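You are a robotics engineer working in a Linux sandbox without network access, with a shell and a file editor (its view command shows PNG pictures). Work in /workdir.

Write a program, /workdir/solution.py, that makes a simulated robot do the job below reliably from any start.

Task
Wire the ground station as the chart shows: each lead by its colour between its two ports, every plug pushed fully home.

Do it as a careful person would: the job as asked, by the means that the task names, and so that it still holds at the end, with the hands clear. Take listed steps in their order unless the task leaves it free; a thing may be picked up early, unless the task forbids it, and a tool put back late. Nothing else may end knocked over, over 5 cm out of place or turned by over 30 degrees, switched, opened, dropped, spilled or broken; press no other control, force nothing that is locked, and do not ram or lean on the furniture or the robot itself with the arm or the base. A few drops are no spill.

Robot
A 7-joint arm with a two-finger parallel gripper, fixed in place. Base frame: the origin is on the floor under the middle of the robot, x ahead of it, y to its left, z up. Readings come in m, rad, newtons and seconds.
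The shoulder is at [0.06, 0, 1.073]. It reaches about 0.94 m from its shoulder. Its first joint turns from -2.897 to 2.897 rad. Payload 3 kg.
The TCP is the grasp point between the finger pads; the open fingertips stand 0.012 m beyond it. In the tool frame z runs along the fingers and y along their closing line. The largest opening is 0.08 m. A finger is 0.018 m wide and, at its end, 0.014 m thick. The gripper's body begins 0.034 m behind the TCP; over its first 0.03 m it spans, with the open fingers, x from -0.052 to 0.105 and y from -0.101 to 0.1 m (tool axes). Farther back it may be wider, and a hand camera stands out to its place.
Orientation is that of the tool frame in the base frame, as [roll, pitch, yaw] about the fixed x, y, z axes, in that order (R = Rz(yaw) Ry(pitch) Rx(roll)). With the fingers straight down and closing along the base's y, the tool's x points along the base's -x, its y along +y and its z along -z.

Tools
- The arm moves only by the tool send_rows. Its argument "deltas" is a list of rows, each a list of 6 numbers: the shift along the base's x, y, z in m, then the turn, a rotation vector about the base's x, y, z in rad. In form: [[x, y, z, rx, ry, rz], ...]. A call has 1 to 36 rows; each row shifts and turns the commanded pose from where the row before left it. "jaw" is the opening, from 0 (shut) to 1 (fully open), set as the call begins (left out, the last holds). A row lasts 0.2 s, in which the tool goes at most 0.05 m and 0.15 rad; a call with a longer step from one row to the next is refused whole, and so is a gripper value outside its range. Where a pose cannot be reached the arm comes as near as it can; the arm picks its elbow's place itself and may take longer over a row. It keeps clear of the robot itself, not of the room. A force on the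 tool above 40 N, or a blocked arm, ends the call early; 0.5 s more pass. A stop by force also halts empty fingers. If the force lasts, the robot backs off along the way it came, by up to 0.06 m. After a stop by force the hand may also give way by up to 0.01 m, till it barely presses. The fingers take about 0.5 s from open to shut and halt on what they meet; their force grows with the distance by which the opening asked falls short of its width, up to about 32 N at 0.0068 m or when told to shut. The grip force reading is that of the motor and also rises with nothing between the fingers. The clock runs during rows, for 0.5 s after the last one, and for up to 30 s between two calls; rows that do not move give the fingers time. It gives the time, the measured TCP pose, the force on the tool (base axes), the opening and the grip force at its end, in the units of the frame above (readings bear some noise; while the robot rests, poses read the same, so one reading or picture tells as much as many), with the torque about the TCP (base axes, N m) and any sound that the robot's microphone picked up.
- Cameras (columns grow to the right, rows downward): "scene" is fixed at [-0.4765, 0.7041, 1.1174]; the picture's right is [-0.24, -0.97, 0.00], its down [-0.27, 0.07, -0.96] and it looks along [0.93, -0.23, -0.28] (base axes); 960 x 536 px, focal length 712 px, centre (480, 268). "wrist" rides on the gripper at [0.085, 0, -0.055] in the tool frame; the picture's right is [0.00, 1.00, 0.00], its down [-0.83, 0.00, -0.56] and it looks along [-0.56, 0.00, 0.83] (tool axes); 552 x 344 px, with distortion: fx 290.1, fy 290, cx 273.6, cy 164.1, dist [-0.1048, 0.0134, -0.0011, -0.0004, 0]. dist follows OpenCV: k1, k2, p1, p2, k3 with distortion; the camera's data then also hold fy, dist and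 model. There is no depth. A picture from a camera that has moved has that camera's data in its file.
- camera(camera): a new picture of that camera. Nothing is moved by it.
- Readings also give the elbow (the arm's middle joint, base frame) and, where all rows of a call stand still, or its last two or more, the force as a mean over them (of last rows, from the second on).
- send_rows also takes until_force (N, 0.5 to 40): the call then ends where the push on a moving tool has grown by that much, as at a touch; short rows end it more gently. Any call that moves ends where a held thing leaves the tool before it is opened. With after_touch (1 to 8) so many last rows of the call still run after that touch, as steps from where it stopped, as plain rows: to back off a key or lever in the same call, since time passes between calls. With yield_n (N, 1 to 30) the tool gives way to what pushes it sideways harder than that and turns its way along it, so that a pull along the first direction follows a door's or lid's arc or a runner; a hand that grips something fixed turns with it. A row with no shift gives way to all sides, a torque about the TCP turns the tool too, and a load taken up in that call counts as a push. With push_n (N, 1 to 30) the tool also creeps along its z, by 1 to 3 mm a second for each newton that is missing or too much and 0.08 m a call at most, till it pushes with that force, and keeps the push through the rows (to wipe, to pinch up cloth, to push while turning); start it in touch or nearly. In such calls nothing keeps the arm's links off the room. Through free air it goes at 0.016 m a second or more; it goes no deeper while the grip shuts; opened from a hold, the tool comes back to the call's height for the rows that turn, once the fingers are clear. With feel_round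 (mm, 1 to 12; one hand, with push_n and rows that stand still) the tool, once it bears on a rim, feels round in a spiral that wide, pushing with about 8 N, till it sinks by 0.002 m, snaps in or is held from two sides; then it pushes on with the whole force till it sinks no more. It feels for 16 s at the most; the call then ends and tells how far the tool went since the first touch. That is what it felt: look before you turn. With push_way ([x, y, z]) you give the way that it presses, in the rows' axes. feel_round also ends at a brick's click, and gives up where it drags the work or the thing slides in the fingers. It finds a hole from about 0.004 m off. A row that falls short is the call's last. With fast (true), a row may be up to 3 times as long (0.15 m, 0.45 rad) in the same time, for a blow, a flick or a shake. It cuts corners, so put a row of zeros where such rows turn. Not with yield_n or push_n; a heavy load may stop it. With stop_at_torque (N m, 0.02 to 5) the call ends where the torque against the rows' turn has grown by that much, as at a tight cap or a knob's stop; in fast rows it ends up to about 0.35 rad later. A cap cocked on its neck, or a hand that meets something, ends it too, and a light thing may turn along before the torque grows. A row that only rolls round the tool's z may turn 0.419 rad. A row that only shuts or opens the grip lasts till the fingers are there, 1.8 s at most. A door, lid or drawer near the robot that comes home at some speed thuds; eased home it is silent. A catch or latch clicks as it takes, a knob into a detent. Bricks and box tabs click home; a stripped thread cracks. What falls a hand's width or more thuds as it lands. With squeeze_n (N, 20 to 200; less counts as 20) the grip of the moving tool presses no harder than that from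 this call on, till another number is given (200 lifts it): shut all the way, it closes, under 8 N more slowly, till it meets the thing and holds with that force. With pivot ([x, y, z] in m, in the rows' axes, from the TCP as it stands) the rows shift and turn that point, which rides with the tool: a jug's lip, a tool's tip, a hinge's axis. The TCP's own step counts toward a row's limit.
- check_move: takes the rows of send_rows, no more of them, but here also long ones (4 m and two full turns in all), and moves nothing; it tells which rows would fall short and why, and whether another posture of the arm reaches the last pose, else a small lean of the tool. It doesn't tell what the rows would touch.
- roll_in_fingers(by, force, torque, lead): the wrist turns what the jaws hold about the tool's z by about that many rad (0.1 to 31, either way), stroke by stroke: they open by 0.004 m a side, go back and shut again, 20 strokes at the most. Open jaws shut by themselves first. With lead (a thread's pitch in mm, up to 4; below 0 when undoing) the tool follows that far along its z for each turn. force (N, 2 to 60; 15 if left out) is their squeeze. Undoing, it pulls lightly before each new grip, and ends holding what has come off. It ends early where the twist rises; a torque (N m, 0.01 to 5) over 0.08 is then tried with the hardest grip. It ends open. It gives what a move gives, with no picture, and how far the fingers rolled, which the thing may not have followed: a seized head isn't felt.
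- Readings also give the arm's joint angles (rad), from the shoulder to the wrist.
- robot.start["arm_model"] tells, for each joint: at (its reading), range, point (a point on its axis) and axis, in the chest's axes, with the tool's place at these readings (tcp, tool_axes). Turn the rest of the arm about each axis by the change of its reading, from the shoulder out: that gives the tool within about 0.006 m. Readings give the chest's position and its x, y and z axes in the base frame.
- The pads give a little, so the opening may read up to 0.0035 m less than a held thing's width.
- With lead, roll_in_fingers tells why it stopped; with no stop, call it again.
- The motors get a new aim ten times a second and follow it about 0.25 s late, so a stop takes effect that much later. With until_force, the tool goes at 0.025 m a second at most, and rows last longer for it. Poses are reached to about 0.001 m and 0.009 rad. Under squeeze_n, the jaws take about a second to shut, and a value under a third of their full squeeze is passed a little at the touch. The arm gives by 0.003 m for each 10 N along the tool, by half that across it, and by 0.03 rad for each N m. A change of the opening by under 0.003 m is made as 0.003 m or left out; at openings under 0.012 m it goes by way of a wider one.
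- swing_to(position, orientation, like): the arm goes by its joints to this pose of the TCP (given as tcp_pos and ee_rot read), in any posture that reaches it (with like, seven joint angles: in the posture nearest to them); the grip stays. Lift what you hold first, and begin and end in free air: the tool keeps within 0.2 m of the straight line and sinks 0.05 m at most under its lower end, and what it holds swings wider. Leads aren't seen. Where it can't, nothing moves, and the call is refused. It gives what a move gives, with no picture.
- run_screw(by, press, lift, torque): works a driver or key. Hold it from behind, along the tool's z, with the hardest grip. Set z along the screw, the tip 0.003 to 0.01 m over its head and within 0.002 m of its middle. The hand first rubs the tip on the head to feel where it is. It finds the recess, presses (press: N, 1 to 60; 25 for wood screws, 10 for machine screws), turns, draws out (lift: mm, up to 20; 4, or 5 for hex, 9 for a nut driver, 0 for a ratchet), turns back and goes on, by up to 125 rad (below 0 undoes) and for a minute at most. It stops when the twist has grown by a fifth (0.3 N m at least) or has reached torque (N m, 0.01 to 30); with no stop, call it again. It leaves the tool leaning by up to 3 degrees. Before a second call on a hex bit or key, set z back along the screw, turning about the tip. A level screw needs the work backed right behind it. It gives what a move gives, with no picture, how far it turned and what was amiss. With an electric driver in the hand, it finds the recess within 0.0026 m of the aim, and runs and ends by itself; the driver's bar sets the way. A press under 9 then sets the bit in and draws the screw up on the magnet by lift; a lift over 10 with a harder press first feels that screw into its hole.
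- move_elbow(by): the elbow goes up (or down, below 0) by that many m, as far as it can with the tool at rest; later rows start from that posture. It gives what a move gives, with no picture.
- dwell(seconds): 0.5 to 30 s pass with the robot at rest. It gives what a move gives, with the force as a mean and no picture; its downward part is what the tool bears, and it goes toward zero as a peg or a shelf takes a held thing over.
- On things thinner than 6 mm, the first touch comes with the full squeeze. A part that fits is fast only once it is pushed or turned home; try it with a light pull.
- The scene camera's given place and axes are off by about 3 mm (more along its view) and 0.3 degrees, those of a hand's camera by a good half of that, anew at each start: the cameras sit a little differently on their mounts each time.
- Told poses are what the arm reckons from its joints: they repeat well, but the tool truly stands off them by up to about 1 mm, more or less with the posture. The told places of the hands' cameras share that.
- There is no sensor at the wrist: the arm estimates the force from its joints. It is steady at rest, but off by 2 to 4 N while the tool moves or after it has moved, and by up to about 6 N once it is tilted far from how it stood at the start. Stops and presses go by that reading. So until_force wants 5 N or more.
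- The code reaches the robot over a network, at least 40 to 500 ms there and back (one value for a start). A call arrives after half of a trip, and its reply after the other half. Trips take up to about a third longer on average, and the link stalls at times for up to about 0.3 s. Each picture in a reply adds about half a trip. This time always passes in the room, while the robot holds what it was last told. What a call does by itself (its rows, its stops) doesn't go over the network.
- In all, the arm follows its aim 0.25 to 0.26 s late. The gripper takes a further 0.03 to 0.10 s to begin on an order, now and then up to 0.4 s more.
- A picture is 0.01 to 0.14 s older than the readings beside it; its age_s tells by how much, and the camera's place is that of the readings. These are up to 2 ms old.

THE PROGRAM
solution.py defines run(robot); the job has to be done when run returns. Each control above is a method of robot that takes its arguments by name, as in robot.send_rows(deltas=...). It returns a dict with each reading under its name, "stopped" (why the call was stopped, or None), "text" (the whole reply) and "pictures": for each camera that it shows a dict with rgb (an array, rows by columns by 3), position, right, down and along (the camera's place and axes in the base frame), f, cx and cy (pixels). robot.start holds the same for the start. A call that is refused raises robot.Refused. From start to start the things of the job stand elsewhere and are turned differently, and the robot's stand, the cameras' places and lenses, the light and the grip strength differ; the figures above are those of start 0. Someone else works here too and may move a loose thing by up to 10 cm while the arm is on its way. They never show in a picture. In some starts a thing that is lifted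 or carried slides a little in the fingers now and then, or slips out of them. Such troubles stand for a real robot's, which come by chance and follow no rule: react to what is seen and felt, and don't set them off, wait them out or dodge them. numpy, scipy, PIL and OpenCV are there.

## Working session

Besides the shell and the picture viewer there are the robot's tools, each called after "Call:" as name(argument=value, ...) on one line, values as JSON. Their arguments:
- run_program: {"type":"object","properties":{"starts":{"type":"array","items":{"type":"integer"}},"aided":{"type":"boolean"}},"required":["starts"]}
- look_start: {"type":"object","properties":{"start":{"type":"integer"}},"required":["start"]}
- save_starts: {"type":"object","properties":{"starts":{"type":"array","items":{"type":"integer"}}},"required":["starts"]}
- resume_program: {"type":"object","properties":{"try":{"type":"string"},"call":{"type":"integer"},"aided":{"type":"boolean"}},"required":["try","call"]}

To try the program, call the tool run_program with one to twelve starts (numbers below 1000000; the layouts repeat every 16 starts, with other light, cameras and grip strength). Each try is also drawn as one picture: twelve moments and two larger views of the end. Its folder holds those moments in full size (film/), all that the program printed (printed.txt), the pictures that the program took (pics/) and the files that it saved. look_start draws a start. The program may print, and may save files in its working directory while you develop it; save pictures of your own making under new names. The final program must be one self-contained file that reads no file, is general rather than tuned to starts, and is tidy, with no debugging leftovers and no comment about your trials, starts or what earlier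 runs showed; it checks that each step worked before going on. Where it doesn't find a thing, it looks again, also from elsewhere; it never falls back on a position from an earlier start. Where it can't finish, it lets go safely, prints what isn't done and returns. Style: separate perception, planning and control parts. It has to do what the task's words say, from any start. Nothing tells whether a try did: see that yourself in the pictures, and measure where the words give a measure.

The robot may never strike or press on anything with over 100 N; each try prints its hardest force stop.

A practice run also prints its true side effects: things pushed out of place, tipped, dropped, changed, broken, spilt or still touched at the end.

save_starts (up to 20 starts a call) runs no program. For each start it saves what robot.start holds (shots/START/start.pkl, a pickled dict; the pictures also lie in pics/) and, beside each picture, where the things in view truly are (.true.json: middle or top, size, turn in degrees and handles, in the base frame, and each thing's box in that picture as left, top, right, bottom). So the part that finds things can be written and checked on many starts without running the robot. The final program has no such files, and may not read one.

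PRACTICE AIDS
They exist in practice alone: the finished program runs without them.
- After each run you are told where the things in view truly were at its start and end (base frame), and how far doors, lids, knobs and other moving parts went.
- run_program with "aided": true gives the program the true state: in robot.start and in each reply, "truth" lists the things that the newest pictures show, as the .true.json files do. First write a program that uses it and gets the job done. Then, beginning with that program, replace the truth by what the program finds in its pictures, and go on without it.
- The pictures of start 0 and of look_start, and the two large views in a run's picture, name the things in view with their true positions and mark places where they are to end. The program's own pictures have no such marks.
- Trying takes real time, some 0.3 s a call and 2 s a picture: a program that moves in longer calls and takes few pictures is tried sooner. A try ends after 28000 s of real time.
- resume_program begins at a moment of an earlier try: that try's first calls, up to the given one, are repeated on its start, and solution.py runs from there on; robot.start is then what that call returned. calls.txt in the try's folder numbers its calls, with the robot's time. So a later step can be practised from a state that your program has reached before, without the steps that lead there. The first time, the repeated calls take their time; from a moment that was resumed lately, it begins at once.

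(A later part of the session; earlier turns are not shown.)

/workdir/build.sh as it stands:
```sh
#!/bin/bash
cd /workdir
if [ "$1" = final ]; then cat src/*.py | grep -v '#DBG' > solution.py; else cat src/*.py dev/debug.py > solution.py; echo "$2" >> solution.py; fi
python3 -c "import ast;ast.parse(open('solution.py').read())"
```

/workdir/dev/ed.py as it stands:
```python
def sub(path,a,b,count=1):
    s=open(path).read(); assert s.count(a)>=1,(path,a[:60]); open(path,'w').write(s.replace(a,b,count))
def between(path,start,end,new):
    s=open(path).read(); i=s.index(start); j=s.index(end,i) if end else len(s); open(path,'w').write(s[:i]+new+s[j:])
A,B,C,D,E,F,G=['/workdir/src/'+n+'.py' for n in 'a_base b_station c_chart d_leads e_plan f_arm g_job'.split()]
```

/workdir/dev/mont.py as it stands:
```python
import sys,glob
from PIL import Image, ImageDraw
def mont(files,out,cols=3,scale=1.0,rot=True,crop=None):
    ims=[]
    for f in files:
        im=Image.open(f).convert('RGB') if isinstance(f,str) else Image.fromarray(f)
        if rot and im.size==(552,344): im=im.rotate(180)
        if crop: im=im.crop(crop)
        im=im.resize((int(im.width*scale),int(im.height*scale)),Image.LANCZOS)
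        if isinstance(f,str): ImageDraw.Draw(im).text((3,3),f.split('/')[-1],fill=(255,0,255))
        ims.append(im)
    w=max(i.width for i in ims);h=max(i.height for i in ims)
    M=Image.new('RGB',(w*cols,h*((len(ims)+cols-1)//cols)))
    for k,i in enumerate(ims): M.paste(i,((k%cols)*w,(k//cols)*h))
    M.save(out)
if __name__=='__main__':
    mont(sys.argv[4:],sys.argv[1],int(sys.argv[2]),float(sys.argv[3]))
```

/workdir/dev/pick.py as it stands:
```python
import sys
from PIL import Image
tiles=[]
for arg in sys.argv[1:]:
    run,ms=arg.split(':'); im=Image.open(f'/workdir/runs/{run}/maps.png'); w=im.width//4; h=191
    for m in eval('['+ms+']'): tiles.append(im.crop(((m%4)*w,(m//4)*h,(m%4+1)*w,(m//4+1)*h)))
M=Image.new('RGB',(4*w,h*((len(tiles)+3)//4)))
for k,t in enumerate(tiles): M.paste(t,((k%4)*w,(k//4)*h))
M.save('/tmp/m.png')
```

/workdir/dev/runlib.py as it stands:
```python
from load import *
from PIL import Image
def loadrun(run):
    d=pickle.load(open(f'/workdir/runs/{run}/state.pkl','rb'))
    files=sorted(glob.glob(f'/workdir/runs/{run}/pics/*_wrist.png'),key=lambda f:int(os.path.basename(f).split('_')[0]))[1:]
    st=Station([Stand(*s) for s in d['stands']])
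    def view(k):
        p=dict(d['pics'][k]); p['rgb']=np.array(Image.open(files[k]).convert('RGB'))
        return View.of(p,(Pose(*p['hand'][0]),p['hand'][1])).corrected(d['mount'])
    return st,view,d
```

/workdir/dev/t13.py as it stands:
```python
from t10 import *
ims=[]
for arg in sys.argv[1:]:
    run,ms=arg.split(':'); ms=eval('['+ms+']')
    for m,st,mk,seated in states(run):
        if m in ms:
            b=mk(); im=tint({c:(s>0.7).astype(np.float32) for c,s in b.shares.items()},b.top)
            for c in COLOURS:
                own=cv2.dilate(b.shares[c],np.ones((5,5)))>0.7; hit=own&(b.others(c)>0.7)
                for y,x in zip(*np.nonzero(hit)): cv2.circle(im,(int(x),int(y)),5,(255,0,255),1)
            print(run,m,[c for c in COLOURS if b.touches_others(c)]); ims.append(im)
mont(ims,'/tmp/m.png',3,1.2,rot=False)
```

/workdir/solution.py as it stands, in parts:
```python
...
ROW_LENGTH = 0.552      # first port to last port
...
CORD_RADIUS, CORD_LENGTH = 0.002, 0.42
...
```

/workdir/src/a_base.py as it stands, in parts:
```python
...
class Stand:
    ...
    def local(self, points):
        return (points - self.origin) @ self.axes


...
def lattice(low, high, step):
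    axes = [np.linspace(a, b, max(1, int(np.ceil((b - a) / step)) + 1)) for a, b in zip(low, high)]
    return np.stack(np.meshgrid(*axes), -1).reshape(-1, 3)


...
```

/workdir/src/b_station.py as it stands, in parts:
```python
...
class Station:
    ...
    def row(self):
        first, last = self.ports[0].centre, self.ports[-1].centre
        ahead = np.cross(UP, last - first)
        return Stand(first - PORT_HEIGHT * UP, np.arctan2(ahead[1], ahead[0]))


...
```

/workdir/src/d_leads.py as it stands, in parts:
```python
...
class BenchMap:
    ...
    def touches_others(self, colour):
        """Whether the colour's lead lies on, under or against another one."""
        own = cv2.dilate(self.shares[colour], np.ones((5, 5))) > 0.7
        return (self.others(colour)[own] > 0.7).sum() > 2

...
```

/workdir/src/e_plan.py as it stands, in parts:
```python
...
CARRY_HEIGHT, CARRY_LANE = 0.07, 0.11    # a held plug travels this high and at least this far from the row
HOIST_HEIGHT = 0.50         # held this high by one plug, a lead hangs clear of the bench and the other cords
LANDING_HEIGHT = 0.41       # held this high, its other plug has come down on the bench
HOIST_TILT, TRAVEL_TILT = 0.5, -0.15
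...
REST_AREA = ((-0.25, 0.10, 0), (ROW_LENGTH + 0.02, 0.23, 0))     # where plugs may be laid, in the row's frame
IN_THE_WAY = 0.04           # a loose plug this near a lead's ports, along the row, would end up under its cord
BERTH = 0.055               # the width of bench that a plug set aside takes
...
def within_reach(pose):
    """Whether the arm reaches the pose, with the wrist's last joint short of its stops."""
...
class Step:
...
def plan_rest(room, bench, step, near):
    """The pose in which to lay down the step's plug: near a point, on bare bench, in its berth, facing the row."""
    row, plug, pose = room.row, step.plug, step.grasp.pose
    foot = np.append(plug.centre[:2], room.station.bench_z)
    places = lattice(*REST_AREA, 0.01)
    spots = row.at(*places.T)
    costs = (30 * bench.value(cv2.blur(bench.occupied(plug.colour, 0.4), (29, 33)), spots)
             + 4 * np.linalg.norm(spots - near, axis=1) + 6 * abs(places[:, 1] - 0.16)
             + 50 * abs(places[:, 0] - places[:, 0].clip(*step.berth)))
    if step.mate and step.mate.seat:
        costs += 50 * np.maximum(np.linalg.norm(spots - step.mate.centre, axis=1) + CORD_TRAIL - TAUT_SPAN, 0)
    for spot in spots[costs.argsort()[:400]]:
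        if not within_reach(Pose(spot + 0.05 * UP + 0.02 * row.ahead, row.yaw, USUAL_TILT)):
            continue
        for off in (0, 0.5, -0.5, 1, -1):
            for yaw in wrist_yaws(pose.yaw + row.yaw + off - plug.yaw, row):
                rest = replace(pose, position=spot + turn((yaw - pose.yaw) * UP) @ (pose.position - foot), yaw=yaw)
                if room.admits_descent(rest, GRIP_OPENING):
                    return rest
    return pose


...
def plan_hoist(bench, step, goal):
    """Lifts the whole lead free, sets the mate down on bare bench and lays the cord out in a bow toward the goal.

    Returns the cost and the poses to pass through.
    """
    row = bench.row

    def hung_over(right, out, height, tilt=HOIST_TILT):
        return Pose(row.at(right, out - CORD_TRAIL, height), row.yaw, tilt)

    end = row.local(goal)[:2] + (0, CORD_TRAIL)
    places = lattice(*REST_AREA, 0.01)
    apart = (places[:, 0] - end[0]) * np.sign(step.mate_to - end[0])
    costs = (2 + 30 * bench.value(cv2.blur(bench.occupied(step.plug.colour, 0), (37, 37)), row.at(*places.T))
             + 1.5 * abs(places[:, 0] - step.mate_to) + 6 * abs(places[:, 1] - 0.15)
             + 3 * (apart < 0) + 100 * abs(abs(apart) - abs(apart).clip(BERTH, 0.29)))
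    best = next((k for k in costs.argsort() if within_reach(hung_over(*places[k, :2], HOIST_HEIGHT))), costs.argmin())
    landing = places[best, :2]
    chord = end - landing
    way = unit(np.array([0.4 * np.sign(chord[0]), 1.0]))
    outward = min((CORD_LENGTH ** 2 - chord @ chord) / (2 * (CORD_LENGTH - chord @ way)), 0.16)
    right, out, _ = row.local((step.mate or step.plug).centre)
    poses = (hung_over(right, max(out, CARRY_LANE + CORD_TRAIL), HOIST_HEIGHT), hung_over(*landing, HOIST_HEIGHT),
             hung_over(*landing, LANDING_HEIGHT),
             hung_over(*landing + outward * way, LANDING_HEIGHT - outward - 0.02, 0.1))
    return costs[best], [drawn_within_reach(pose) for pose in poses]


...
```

View /tmp/m.png

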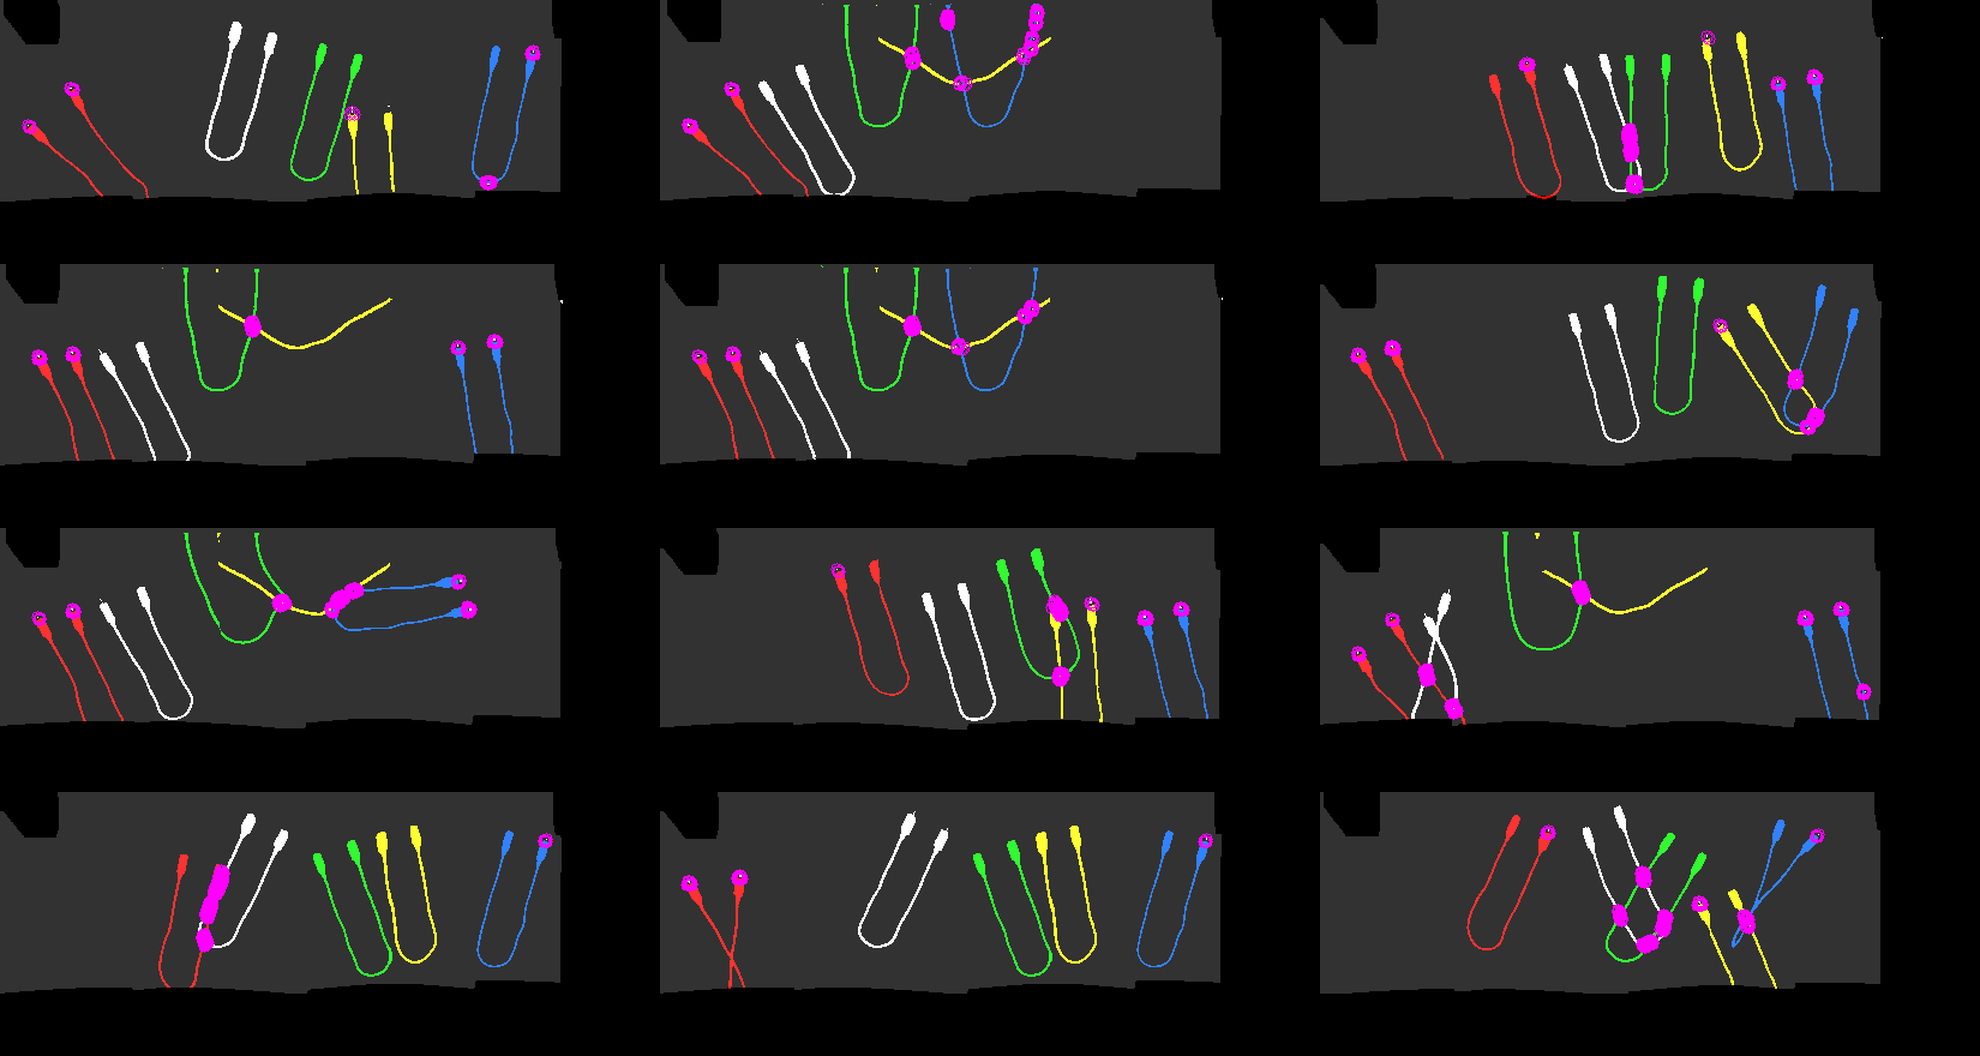

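```bash
cd /workdir/dev && python3 - <<'EOF'
from ed import *
between(D,'    def touches_others(self','    def sights_of','''    def touches_others(self, colour):
        """Whether the colour's lead lies on, under or against another one; specks such as pins don't count."""
        leads = {}
        for c, share in self.shares.items():
            _, labels, stats, _ = cv2.connectedComponentsWithStats((share > 0.7).astype(np.uint8))
            leads[c] = ((labels > 0) & (stats[labels, cv2.CC_STAT_AREA] > 25)).astype(np.uint8)
        return bool((cv2.dilate(leads.pop(colour), np.ones((5, 5))) & np.max(list(leads.values()), 0)).any())

''')
EOF
python3 t13.py 013_start112:2,11 013_start116:0,8,10 013_start119:2,11 013_start124:0,9 013_start114:0,2 013_start118:0; cd ..; ./build.sh dev "STATE['peek']=True"
```

```text
013_start112 2 []
013_start112 11 ['green', 'blue', 'yellow']
013_start116 0 ['green', 'white']
013_start116 8 ['green', 'yellow']
013_start116 10 ['green', 'blue', 'yellow']
013_start119 2 ['blue', 'yellow']
013_start119 11 ['green', 'blue', 'yellow']
013_start124 0 ['green', 'yellow']
013_start124 9 ['red', 'green', 'yellow', 'white']
013_start114 0 ['red', 'white']
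013_start114 2 []
013_start118 0 ['green', 'blue', 'yellow', 'white']
```

Call:
run_program(starts=[118,124])

```text
start 118: the program ran to its end; ended at 858 s after 453 calls; force stops 0; side effects: none; picture: runs/014_start118/film.png
truly, at the start (base frame, m): red lead middle [0.112, 0.673, 0.743]; red plug middle [0.214, 0.743, 0.746], turned -70.0 degrees; red plug middle [0.234, 0.687, 0.746], turned -70.0 degrees; white lead middle [0.275, 0.522, 0.743]; white plug middle [0.291, 0.64, 0.746], turned -28.0 degrees; white plug middle [0.352, 0.628, 0.746], turned -25.0 degrees; green lead middle [0.265, 0.485, 0.745]; green plug middle [0.375, 0.542, 0.747], turned -79.0 degrees; green plug middle [0.389, 0.481, 0.746], turned -72.0 degrees; yellow lead middle [0.321, 0.295, 0.742]; yellow plug middle [0.338, 0.421, 0.746], turned -22.0 degrees; yellow plug middle [0.393, 0.396, 0.747], turned -19.0 degrees; blue lead middle [0.422, 0.364, 0.757]; blue plug middle [0.523, 0.424, 0.746], turned -84.0 degrees; blue plug middle [0.543, 0.372, 0.746], turned 2.0 degrees
truly, at the end (base frame, m): red lead middle [0.424, 0.462, 0.761]; red plug middle [0.392, 0.627, 0.776], turned -45.0 degrees; red plug middle [0.587, 0.432, 0.776], turned -45.0 degrees; white lead middle [0.487, 0.372, 0.756]; white plug middle [0.518, 0.504, 0.776], turned -45.0 degrees; white plug middle [0.623, 0.4, 0.776], turned -45.0 degrees; green lead middle [0.203, 0.673, 0.758]; green plug middle [0.327, 0.692, 0.776], turned -45.0 degrees; green plug middle [0.231, 0.788, 0.775], turned -45.0 degrees; yellow lead middle [0.317, 0.589, 0.762]; yellow plug middle [0.486, 0.537, 0.776], turned -45.0 degrees; yellow plug middle [0.267, 0.756, 0.776], turned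 135.0 degrees; blue lead middle [0.324, 0.531, 0.759]; blue plug middle [0.36, 0.66, 0.776], turned 180.0 degrees; blue plug middle [0.452, 0.567, 0.775], turned -45.0 degrees
All five leads are wired as the chart shows.
seated 10 t 858.3 surveys 15

start 124: the program ran to its end; ended at 1018 s after 431 calls; force stops 0; side effects: none; picture: runs/014_start124/film.png
truly, at the start (base frame, m): red lead middle [0.148, 0.615, 0.743]; red plug middle [0.178, 0.734, 0.746], turned -28.0 degrees; red plug middle [0.231, 0.706, 0.746], turned -28.0 degrees; white lead middle [0.225, 0.484, 0.743]; white plug middle [0.257, 0.605, 0.746], turned -29.0 degrees; white plug middle [0.31, 0.577, 0.746], turned -29.0 degrees; green lead middle [0.359, 0.436, 0.743]; green plug middle [0.381, 0.557, 0.746], turned -28.0 degrees; green plug middle [0.434, 0.528, 0.746], turned -28.0 degrees; yellow lead middle [0.334, 0.327, 0.743]; yellow plug middle [0.391, 0.438, 0.746], turned -41.0 degrees; yellow plug middle [0.436, 0.399, 0.746], turned -41.0 degrees; blue lead middle [0.45, 0.2, 0.743]; blue plug middle [0.485, 0.318, 0.746], turned -31.0 degrees; blue plug middle [0.537, 0.287, 0.746], turned -31.0 degrees
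truly, at the end (base frame, m): red lead middle [0.425, 0.463, 0.772]; red plug middle [0.587, 0.432, 0.776], turned 135.0 degrees; red plug middle [0.392, 0.627, 0.776], turned -45.0 degrees; white lead middle [0.487, 0.371, 0.757]; white plug middle [0.518, 0.504, 0.776], turned -45.0 degrees; white plug middle [0.623, 0.4, 0.776], turned -45.0 degrees; green lead middle [0.209, 0.657, 0.771]; green plug middle [0.327, 0.692, 0.776], turned 135.0 degrees; green plug middle [0.231, 0.788, 0.775], turned -45.0 degrees; yellow lead middle [0.315, 0.587, 0.759]; yellow plug middle [0.267, 0.756, 0.776], turned -45.0 degrees; yellow plug middle [0.486, 0.537, 0.776], turned -45.0 degrees; blue lead middle [0.323, 0.533, 0.756]; blue plug middle [0.36, 0.659, 0.775], turned -45.0 degrees; blue plug middle [0.451, 0.567, 0.775], turned -45.0 degrees
All five leads are wired as the chart shows.
seated 10 t 1017.5 surveys 15
```

```bash
cd /workdir; bash dev/brief.sh 014_start118 014_start124; python3 dev/pick.py "014_start118:*range(15),0" "014_start124:*range(15)"; python3 dev/mont.py /tmp/s.png 4 0.5 $(ls runs/014_start118/pics/*scene.png | sort -t/ -k4 -n | sed -n '2,17p'); grep high runs/014_start118/log.txt | head -20
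```

```text
# 014_start118

m0 10/10 red@19>None c0.0 NOTE rest [-220.  232.]
m1 10/10 red@71>None c0.0 NOTE rest [-171.  172.]
m2 10/10 white@148>None c0.0 NOTE rest [-121.  162.] HOIST
m3 10/10 green@309>0 c0.2 p20* OK g0.4
m4 9/9 green@154>2 c1.1 p20* OK g-1.8
m5 8/8 yellow@335>6 c0.3 NOTE HOIST [116. 110.] p20* OK g-1.2
m6 7/7 yellow@148>1 c0.4 p20* OK g-0.9
m7 6/6 blue@464>3 c0.0 p20* OK g-1.0
m8 5/5 blue@479>5 c0.2 p20* OK g0.4
m9 4/4 white@-123>7 c0.2 NOTE HOIST [552. 110.] p20* OK g-0.7
m10 3/3 white@541>9 c0.2 p20 p30 p30 FAIL g1.4 REFUSED 0.012 NOTE rest [493. 162.]
m11 3/3 white@507>9 c0.1 p20* OK g-1.2
m12 2/2 red@-172>8 c0.0 p20* OK g-0.7
m13 1/1 red@209>4 c1.6 p20* OK g-1.0
m14 0/0 0:0.7/92 1:-0.2/88 2:-0.1/92 3:0.0/92 4:-1.6/94 5:-0.3/93 6:-0.9/90 7:-1.1/95 8:-0.6/92 9:-1.5/94
# 014_start124

m0 10/10 red@0>None c0.0 NOTE rest [-220.  232.]
m1 10/10 red@54>None c0.0 NOTE rest [-171.  172.]
m2 10/10 white@147>None c0.0 NOTE rest [-121.  162.]
m3 10/10 white@199>None c0.0 NOTE rest [-62. 142.]
m4 10/10 green@326>0 c0.0 NOTE HOIST [136. 110.] p20* OK g-0.8
m5 9/9 green@137>2 c0.3 p20* OK g-2.0
m6 8/8 yellow@359>1 c0.0 p20* OK g0.0
m7 7/7 yellow@347>6 c0.4 p20* OK g-0.7
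m8 6/6 blue@511>3 c0.2 p20* OK g-1.1
m9 5/5 blue@486>5 c0.4 p20* OK g-2.0
m10 4/4 white@-123>7 c0.0 NOTE HOIST [552. 110.] p20* OK g-0.7
m11 3/3 white@545>9 c0.2 p20* OK g-1.3
m12 2/2 red@-180>4 c0.0 NOTE HOIST [473.  90.] p20* OK g-1.0
m13 1/1 red@457>8 c0.4 p20* OK g-0.7
m14 0/0 0:1.1/92 1:0.1/92 2:0.4/91 3:0.7/93 4:-1.2/94 5:0.0/93 6:-0.9/90 7:-0.9/94 8:-0.7/92 9:-0.8/92
  high [-171.  152.  205.] 0.2
  high [199. 110. 500.] 0.5
  high [-62. 110. 500.] 0.5
  high [-62. 110. 410.] 0.5
  high [-121.  259.  230.] 0.1
  high [393. 139. 500.] 0.5
  high [116. 110. 500.] 0.5
  high [116. 110. 410.] 0.5
  high [162. 224. 268.] 0.1
  high [-64. 148. 500.] 0.5
  high [552. 110. 500.] 0.5
  high [552. 110. 410.] 0.5
  high [496. 251. 238.] 0.1
```

View /tmp/m.png

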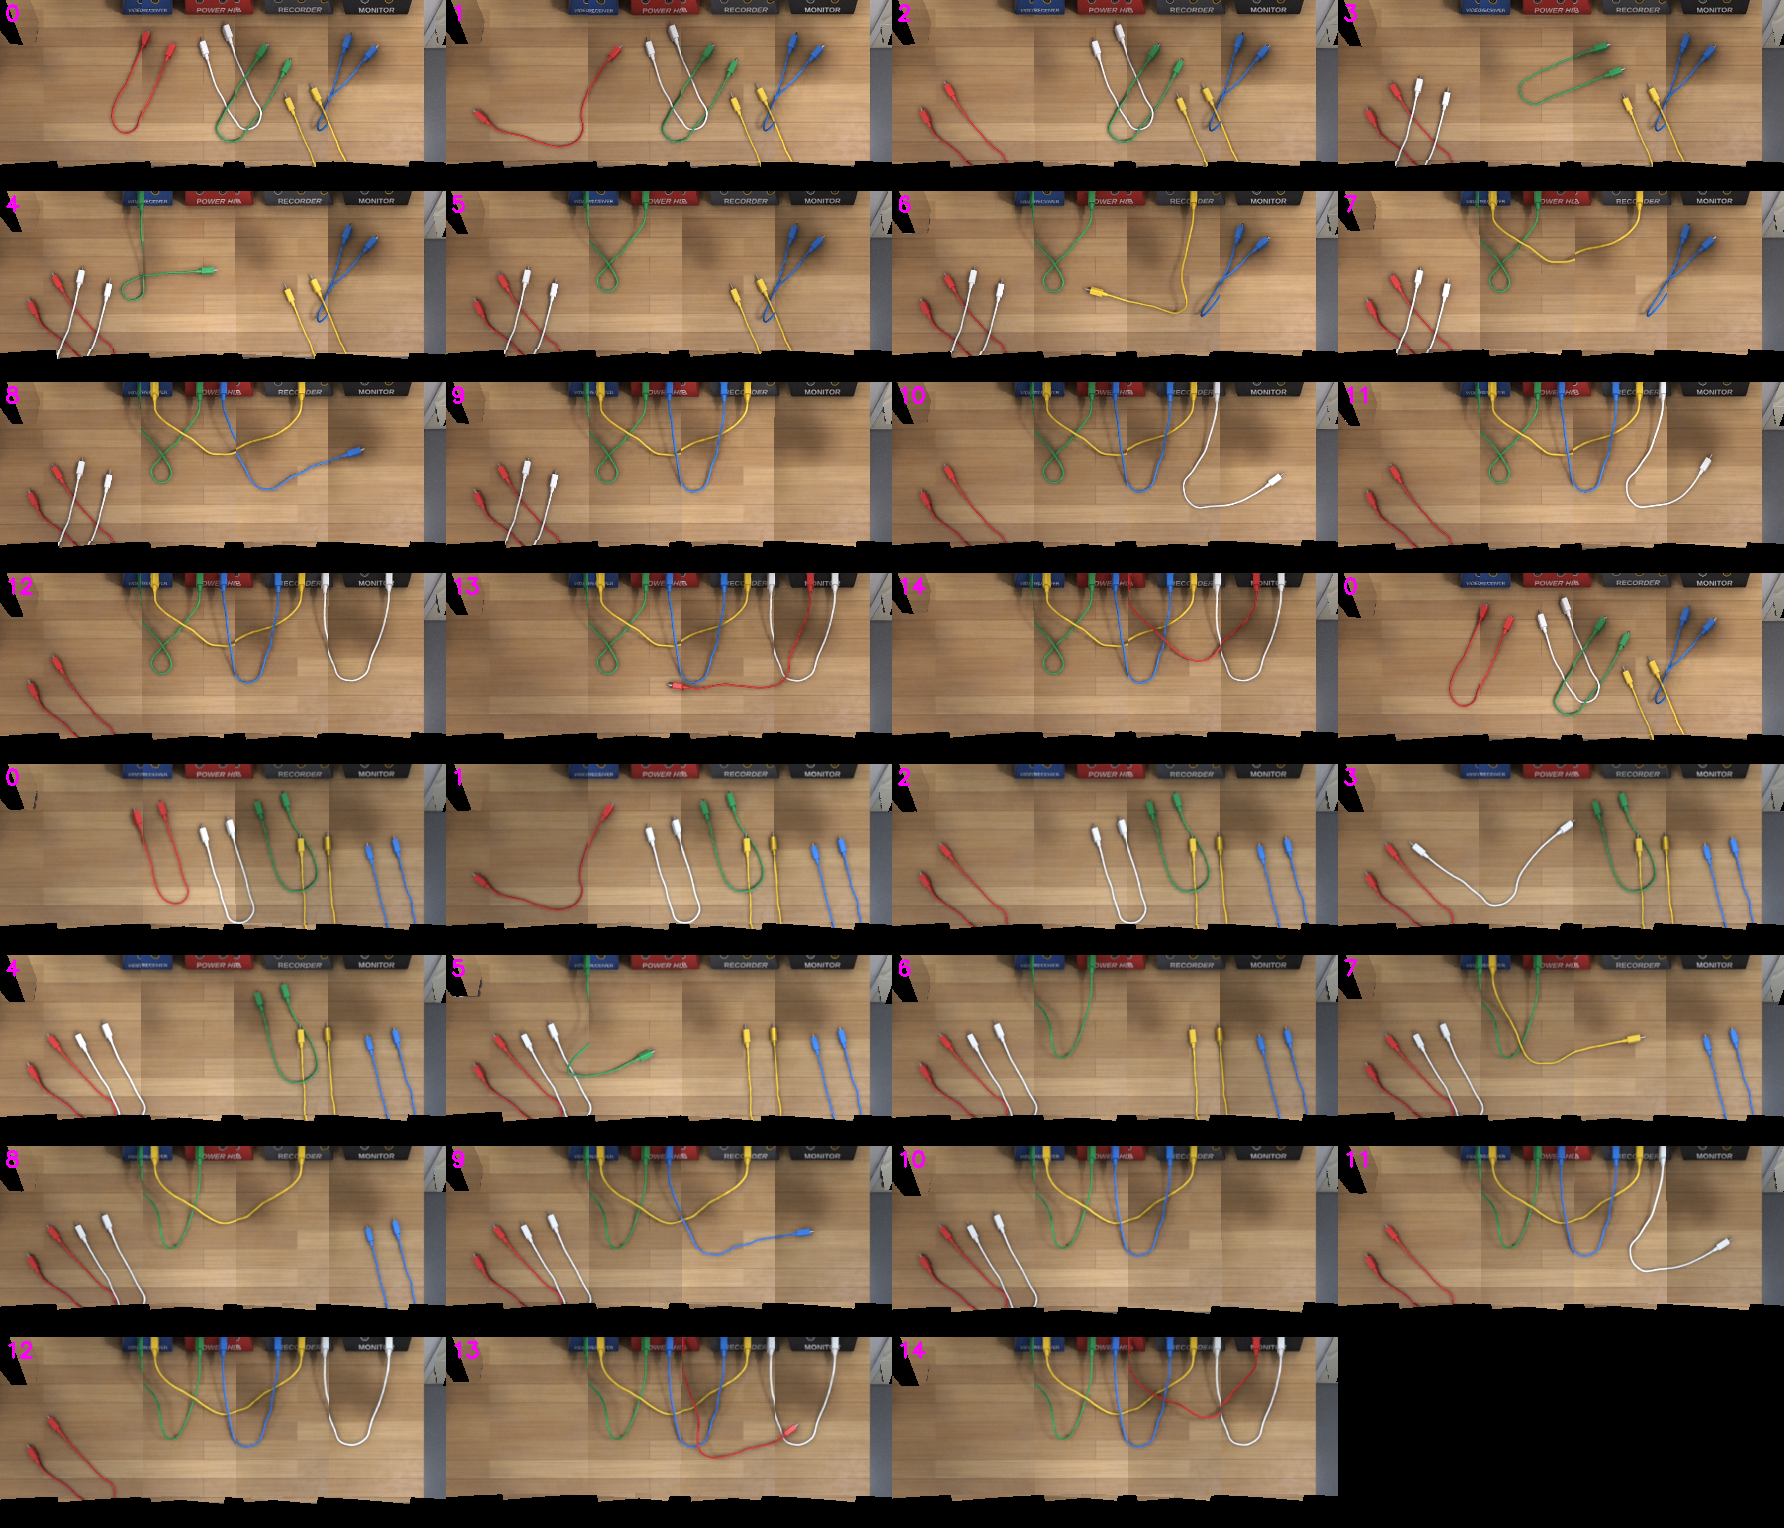

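View /tmp/s.png

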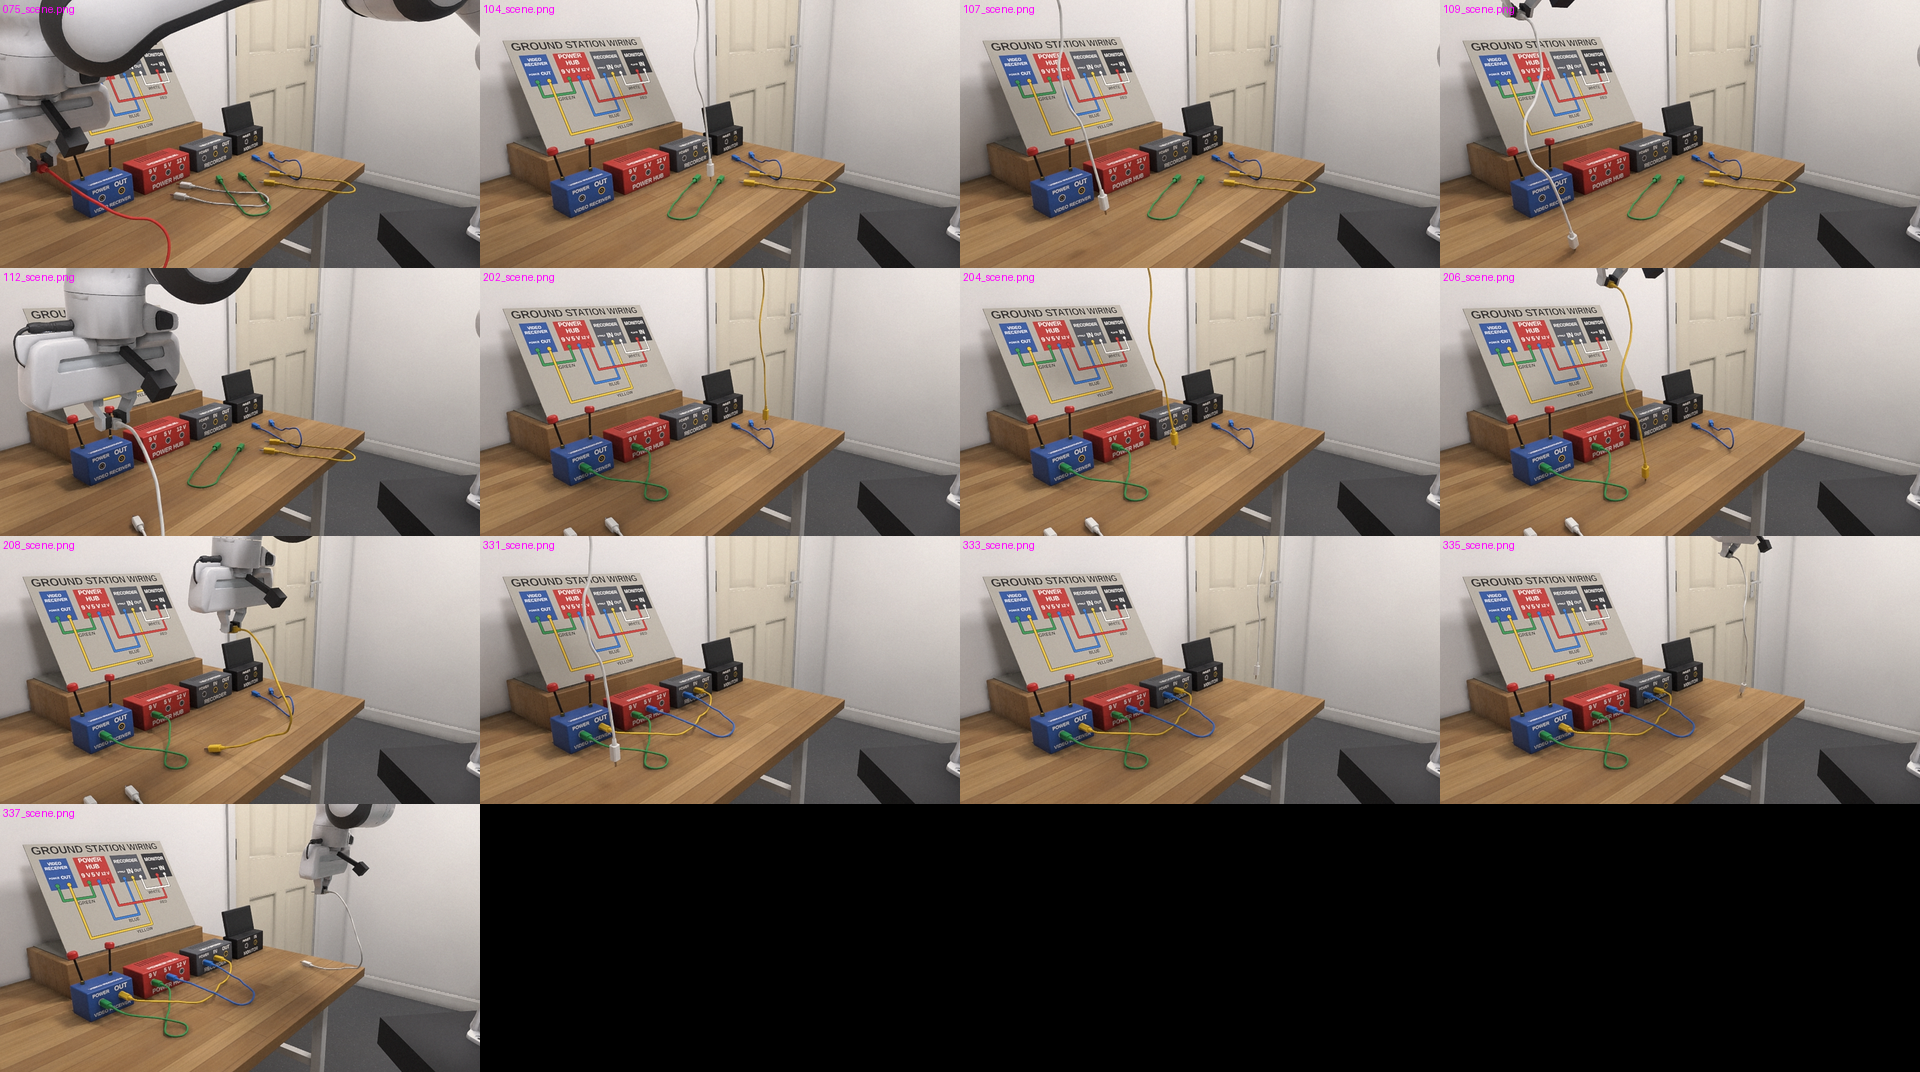

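```bash
cd /workdir/dev && awk '/== map 10 /,/== map 11 /' ../runs/014_start118/log.txt | cut -c1-200 | sed -n '3,36p'; python3 - <<'EOF'
from ed import *
sub(E,'HOIST_HEIGHT = 0.50 ','HOIST_HEIGHT = 0.49 ')
sub(E,'LANDING_HEIGHT = 0.41 ','LANDING_HEIGHT = 0.40 ')
sub(E,'6 * abs(places[:, 1] - 0.15)','6 * abs(places[:, 1] - 0.18)')
between(E,'    best = next((k for k in costs.argsort() if within_reach(hung','    right, out, _ = row.local((step.mate','''    ways = np.column_stack([0.4 * np.sign(end[0] - places[:, 0]), np.full(len(places), 0.9)])
    landings = places[:, :2] - 0.035 * ways     # the mate tips over the way that its cord is laid
    best = next((k for k in costs.argsort() if within_reach(hung_over(*landings[k], HOIST_HEIGHT))), costs.argmin())
    landing, way, chord = landings[best], ways[best], end - landings[best]
    outward = min((CORD_LENGTH ** 2 - chord @ chord) / (2 * (CORD_LENGTH - chord @ way)), 0.16)
''')
sub(E,'''    places = lattice(*REST_AREA, 0.01)
    apart''','''    places = lattice(*LANDING_AREA, 0.01)
    apart''')
sub(E,'''IN_THE_WAY = 0.04 ''','''LANDING_AREA = ((-0.20, 0.14, 0), (ROW_LENGTH, 0.24, 0))         # where a hoisted lead's other plug may come to lie
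IN_THE_WAY = 0.04 ''')
sub(E,'LANDING_HEIGHT - outward - 0.02, 0.1','LANDING_HEIGHT - outward, 0.1')
EOF
python3 t10.py 013_start118:2,6,10 013_start112:13 | sed 's/np.float64//g' | grep -v np.True; cd ..; ./build.sh dev ""
```

```text
 send 15 {'jaw': 0.6} t 643.0 err [1.1 2.  1.3] 0.011 F [1.  0.7 1.3] w 0.0478   q [ 0.9  0.4 -0.3  2.4 -0.2  0.2  0.9] 
  pic 64
 closer (541,185 y-54 m95) [-0.   0.2 -0.2] 
 grasp 0.25 [-0.94  0.2   0.  ] 0.015
 send 3 {'jaw': 0.29} t 644.6 err [1.1 2.4 1. ] 0.008 F [ 0.3 -0.4  1.6] w 0.0228   q [ 0.9  0.5 -0.3  2.4 -0.1  0.2  0.9] 
 send 1 {} t 645.4 err [0.6 2.9 0.7] 0.008 F [-0.3  0.1  1.7] w 0.0228   q [ 0.9  0.5 -0.3  2.4 -0.1  0.2  0.9] 
 send 1 {'until_force': 7} t 647.4 err [0.5 1.9 0.5] 0.008 F [ 0.3 -0.1  1.9] w 0.0228   q [ 0.9  0.6 -0.3  2.4 -0.1  0.1  1. ] 
 send 1 {'jaw': 0.0} t 648.4 err [1.  3.  0.9] 0.008 F [ 0.5 -0.6  1.9] w 0.012   q [ 0.9  0.6 -0.3  2.4 -0.1  0.1  1. ] 
 hold [ 0.2 -0.  -9. ] -12
 send 1 {'until_force': 7} t 649.5 err [0.5 2.8 1.1] 0.008 F [ 0.3 -0.3 -1. ] w 0.012   q [ 0.9  0.5 -0.3  2.4 -0.1  0.1  0.9] 
 send 2 {'until_force': 7} t 651.9 err [0.4 2.7 1.1] 0.008 F [ 0.2 -0.2 -0.8] w 0.012   q [ 0.9  0.4 -0.3  2.4 -0.2  0.2  0.9] 
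 send 10 {'until_force': 7} t 655.5 err [1.2 3.2 0.9] 0.018 F [-0.2 -0.9 -1.1] w 0.012   q [ 0.5  0.6  0.1  2.  -0.1  0.8 -0.1] 
 send 3 {'until_force': 7} t 658.6 err [1.  2.7 1.3] 0.015 F [-0.2  0.2  1. ] w 0.012   q [ 0.5  0.7  0.1  2.  -0.1  0.3 -0.1] 
 send 1 {'until_force': 7} t 660.2 err [0.1 2.5 0.6] 0.013 F [-1.7 -0.2  1.8] w 0.012   q [ 0.5  0.7  0.1  1.9 -0.1  0.3 -0.1] 
 send 1 {} t 661.0 err [0.8 2.1 0.6] 0.015 F [-2.7 -0.6  1.1] w 0.012   q [ 0.5  0.7  0.1  1.9 -0.1  0.3 -0.1] 
 send 1 {} t 661.8 err [1.  3.1 0.8] 0.015 F [-2.  -0.7  0.9] w 0.012   q [ 0.5  0.7  0.1  1.9 -0.1  0.3 -0.1] 
 send 1 {} t 662.6 err [0.6 3.2 0.8] 0.015 F [-2.  -0.7  0.9] w 0.012   q [ 0.5  0.7  0.1  1.9 -0.1  0.3 -0.1] 
 send 1 {} t 663.4 err [0.4 2.6 0.9] 0.015 F [-1.5  0.2  1. ] w 0.012   q [ 0.5  0.7  0.1  1.9 -0.1  0.3 -0.1] 
  at [ 0.2 15.9  0.1] [-1.2  0.9  1. ] 0
 send 1 {'until_force': 7} t 664.7 err [-6.1 -3.4 -0.5] 0.005 F [ 0.2  1.7 -0.3] w 0.012  stopped in row 1: the force on the tool changed by as much as was asked; the commanded pose now lies on the ro
  at [-0.1  7.9 -1.3] [-1.1 -1.3 -0.3] 0
 send 8 {'push_n': 20} t 666.9 err [2.5 2.4 0.3] 0.013 F [-15.5 -12.1   2. ] w 0.012   q [ 0.5  0.8  0.1  1.8 -0.1  0.4 -0.1] 
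  at [-0.   4.4 -1. ] [-2.4 19.5  2. ] [-14.2 -10.7   1.7]
  at [-0.   4.4 -1. ] [-2.4 19.5  2. ] [-14.2 -10.7   1.7]
 send 1 {} t 667.8 err [ 2.3  1.8 -0.4] 0.005 F [-8.7 -7.3  0.2] w 0.012   q [ 0.5  0.8  0.1  1.8 -0.1  0.4 -0.1] 
  at [-0.   4.4 -1.1] [-1.  11.3  0.2] 0
 send 1 {} t 668.5 err [-0.1  0.  -0.7] 0.004 F [-11.3  -8.1  -1.3] w 0.012   q [ 0.5  0.8  0.1  1.8 -0.1  0.4 -0.1] 
 send 10 {'push_n': 30} t 671.2 err [ 0.9  1.1 -0.3] 0.007 F [-23.  -17.9   4.2] w 0.012   q [ 0.5  0.8  0.1  1.8 -0.1  0.4 -0.1] 
  at [-0.2  3.  -0.8] [-3.6 28.9  4.2] [-22.1 -17.6   4. ]
 send 1 {} t 672.0 err [ 3.3  2.7 -0.7] 0.006 F [-11.9 -10.4  -1.2] w 0.012   q [ 0.5  0.8  0.1  1.8 -0.1  0.4 -0.1] 
  at [-0.3  3.1 -0.9] [-1.1 15.8 -1.2] 0
 send 1 {} t 672.8 err [-0.1  0.1 -0.5] 0.002 F [-11.8 -10.5  -1.1] w 0.012   q [ 0.5  0.8  0.1  1.8 -0.1  0.4 -0.1] 
 send 10 {'push_n': 30} t 675.4 err [ 1.2  1.1 -0.4] 0.011 F [-22.6 -19.    2.8] w 0.012   q [ 0.5  0.8  0.1  1.8 -0.1  0.4 -0.1] 
  at [-0.   1.4 -0.8] [-2.5 29.4  2.8] [-21.9 -18.2   2.5]
118 2 white [148, 78] > None [-121, 162] grasp 0.0 route 2.0 [(199, 110, (0.49), 0.5), (-47, 109, (0.49), 0.5), (-47, 109, (0.4), 0.5), (-111, 253, (0.24), 0.1)] drag 6.6 3.2+0.0s
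118 6 yellow [393, 179] > 1 [48, 0] grasp 0.0 route 2.1 [(336, 160, (0.49), 0.5), (299, 108, (0.49), 0.5), (299, 108, (0.4), 0.5), (250, 218, (0.28), 0.1)] drag 7.3 2.9+0.1s
118 10 white [-64, 111] > 7 [404, 0] grasp 0.0 route 2.0 [(-96, 117, (0.49), 0.54), (566, 108, (0.49), 0.5), (566, 108, (0.4), 0.5), (505, 246, (0.25), 0.1)] drag 9.8 1.5+0.1s
112 13 red [-237, 222] > 4 [228, 0] grasp 0.0 route 2.1 [(-152, 148, (0.49), 0.62), (457, 108, (0.49), 0.5), (457, 108, (0.4), 0.5), (405, 227, (0.27), 0.1)] drag 5.3 1.1+0.1s
```

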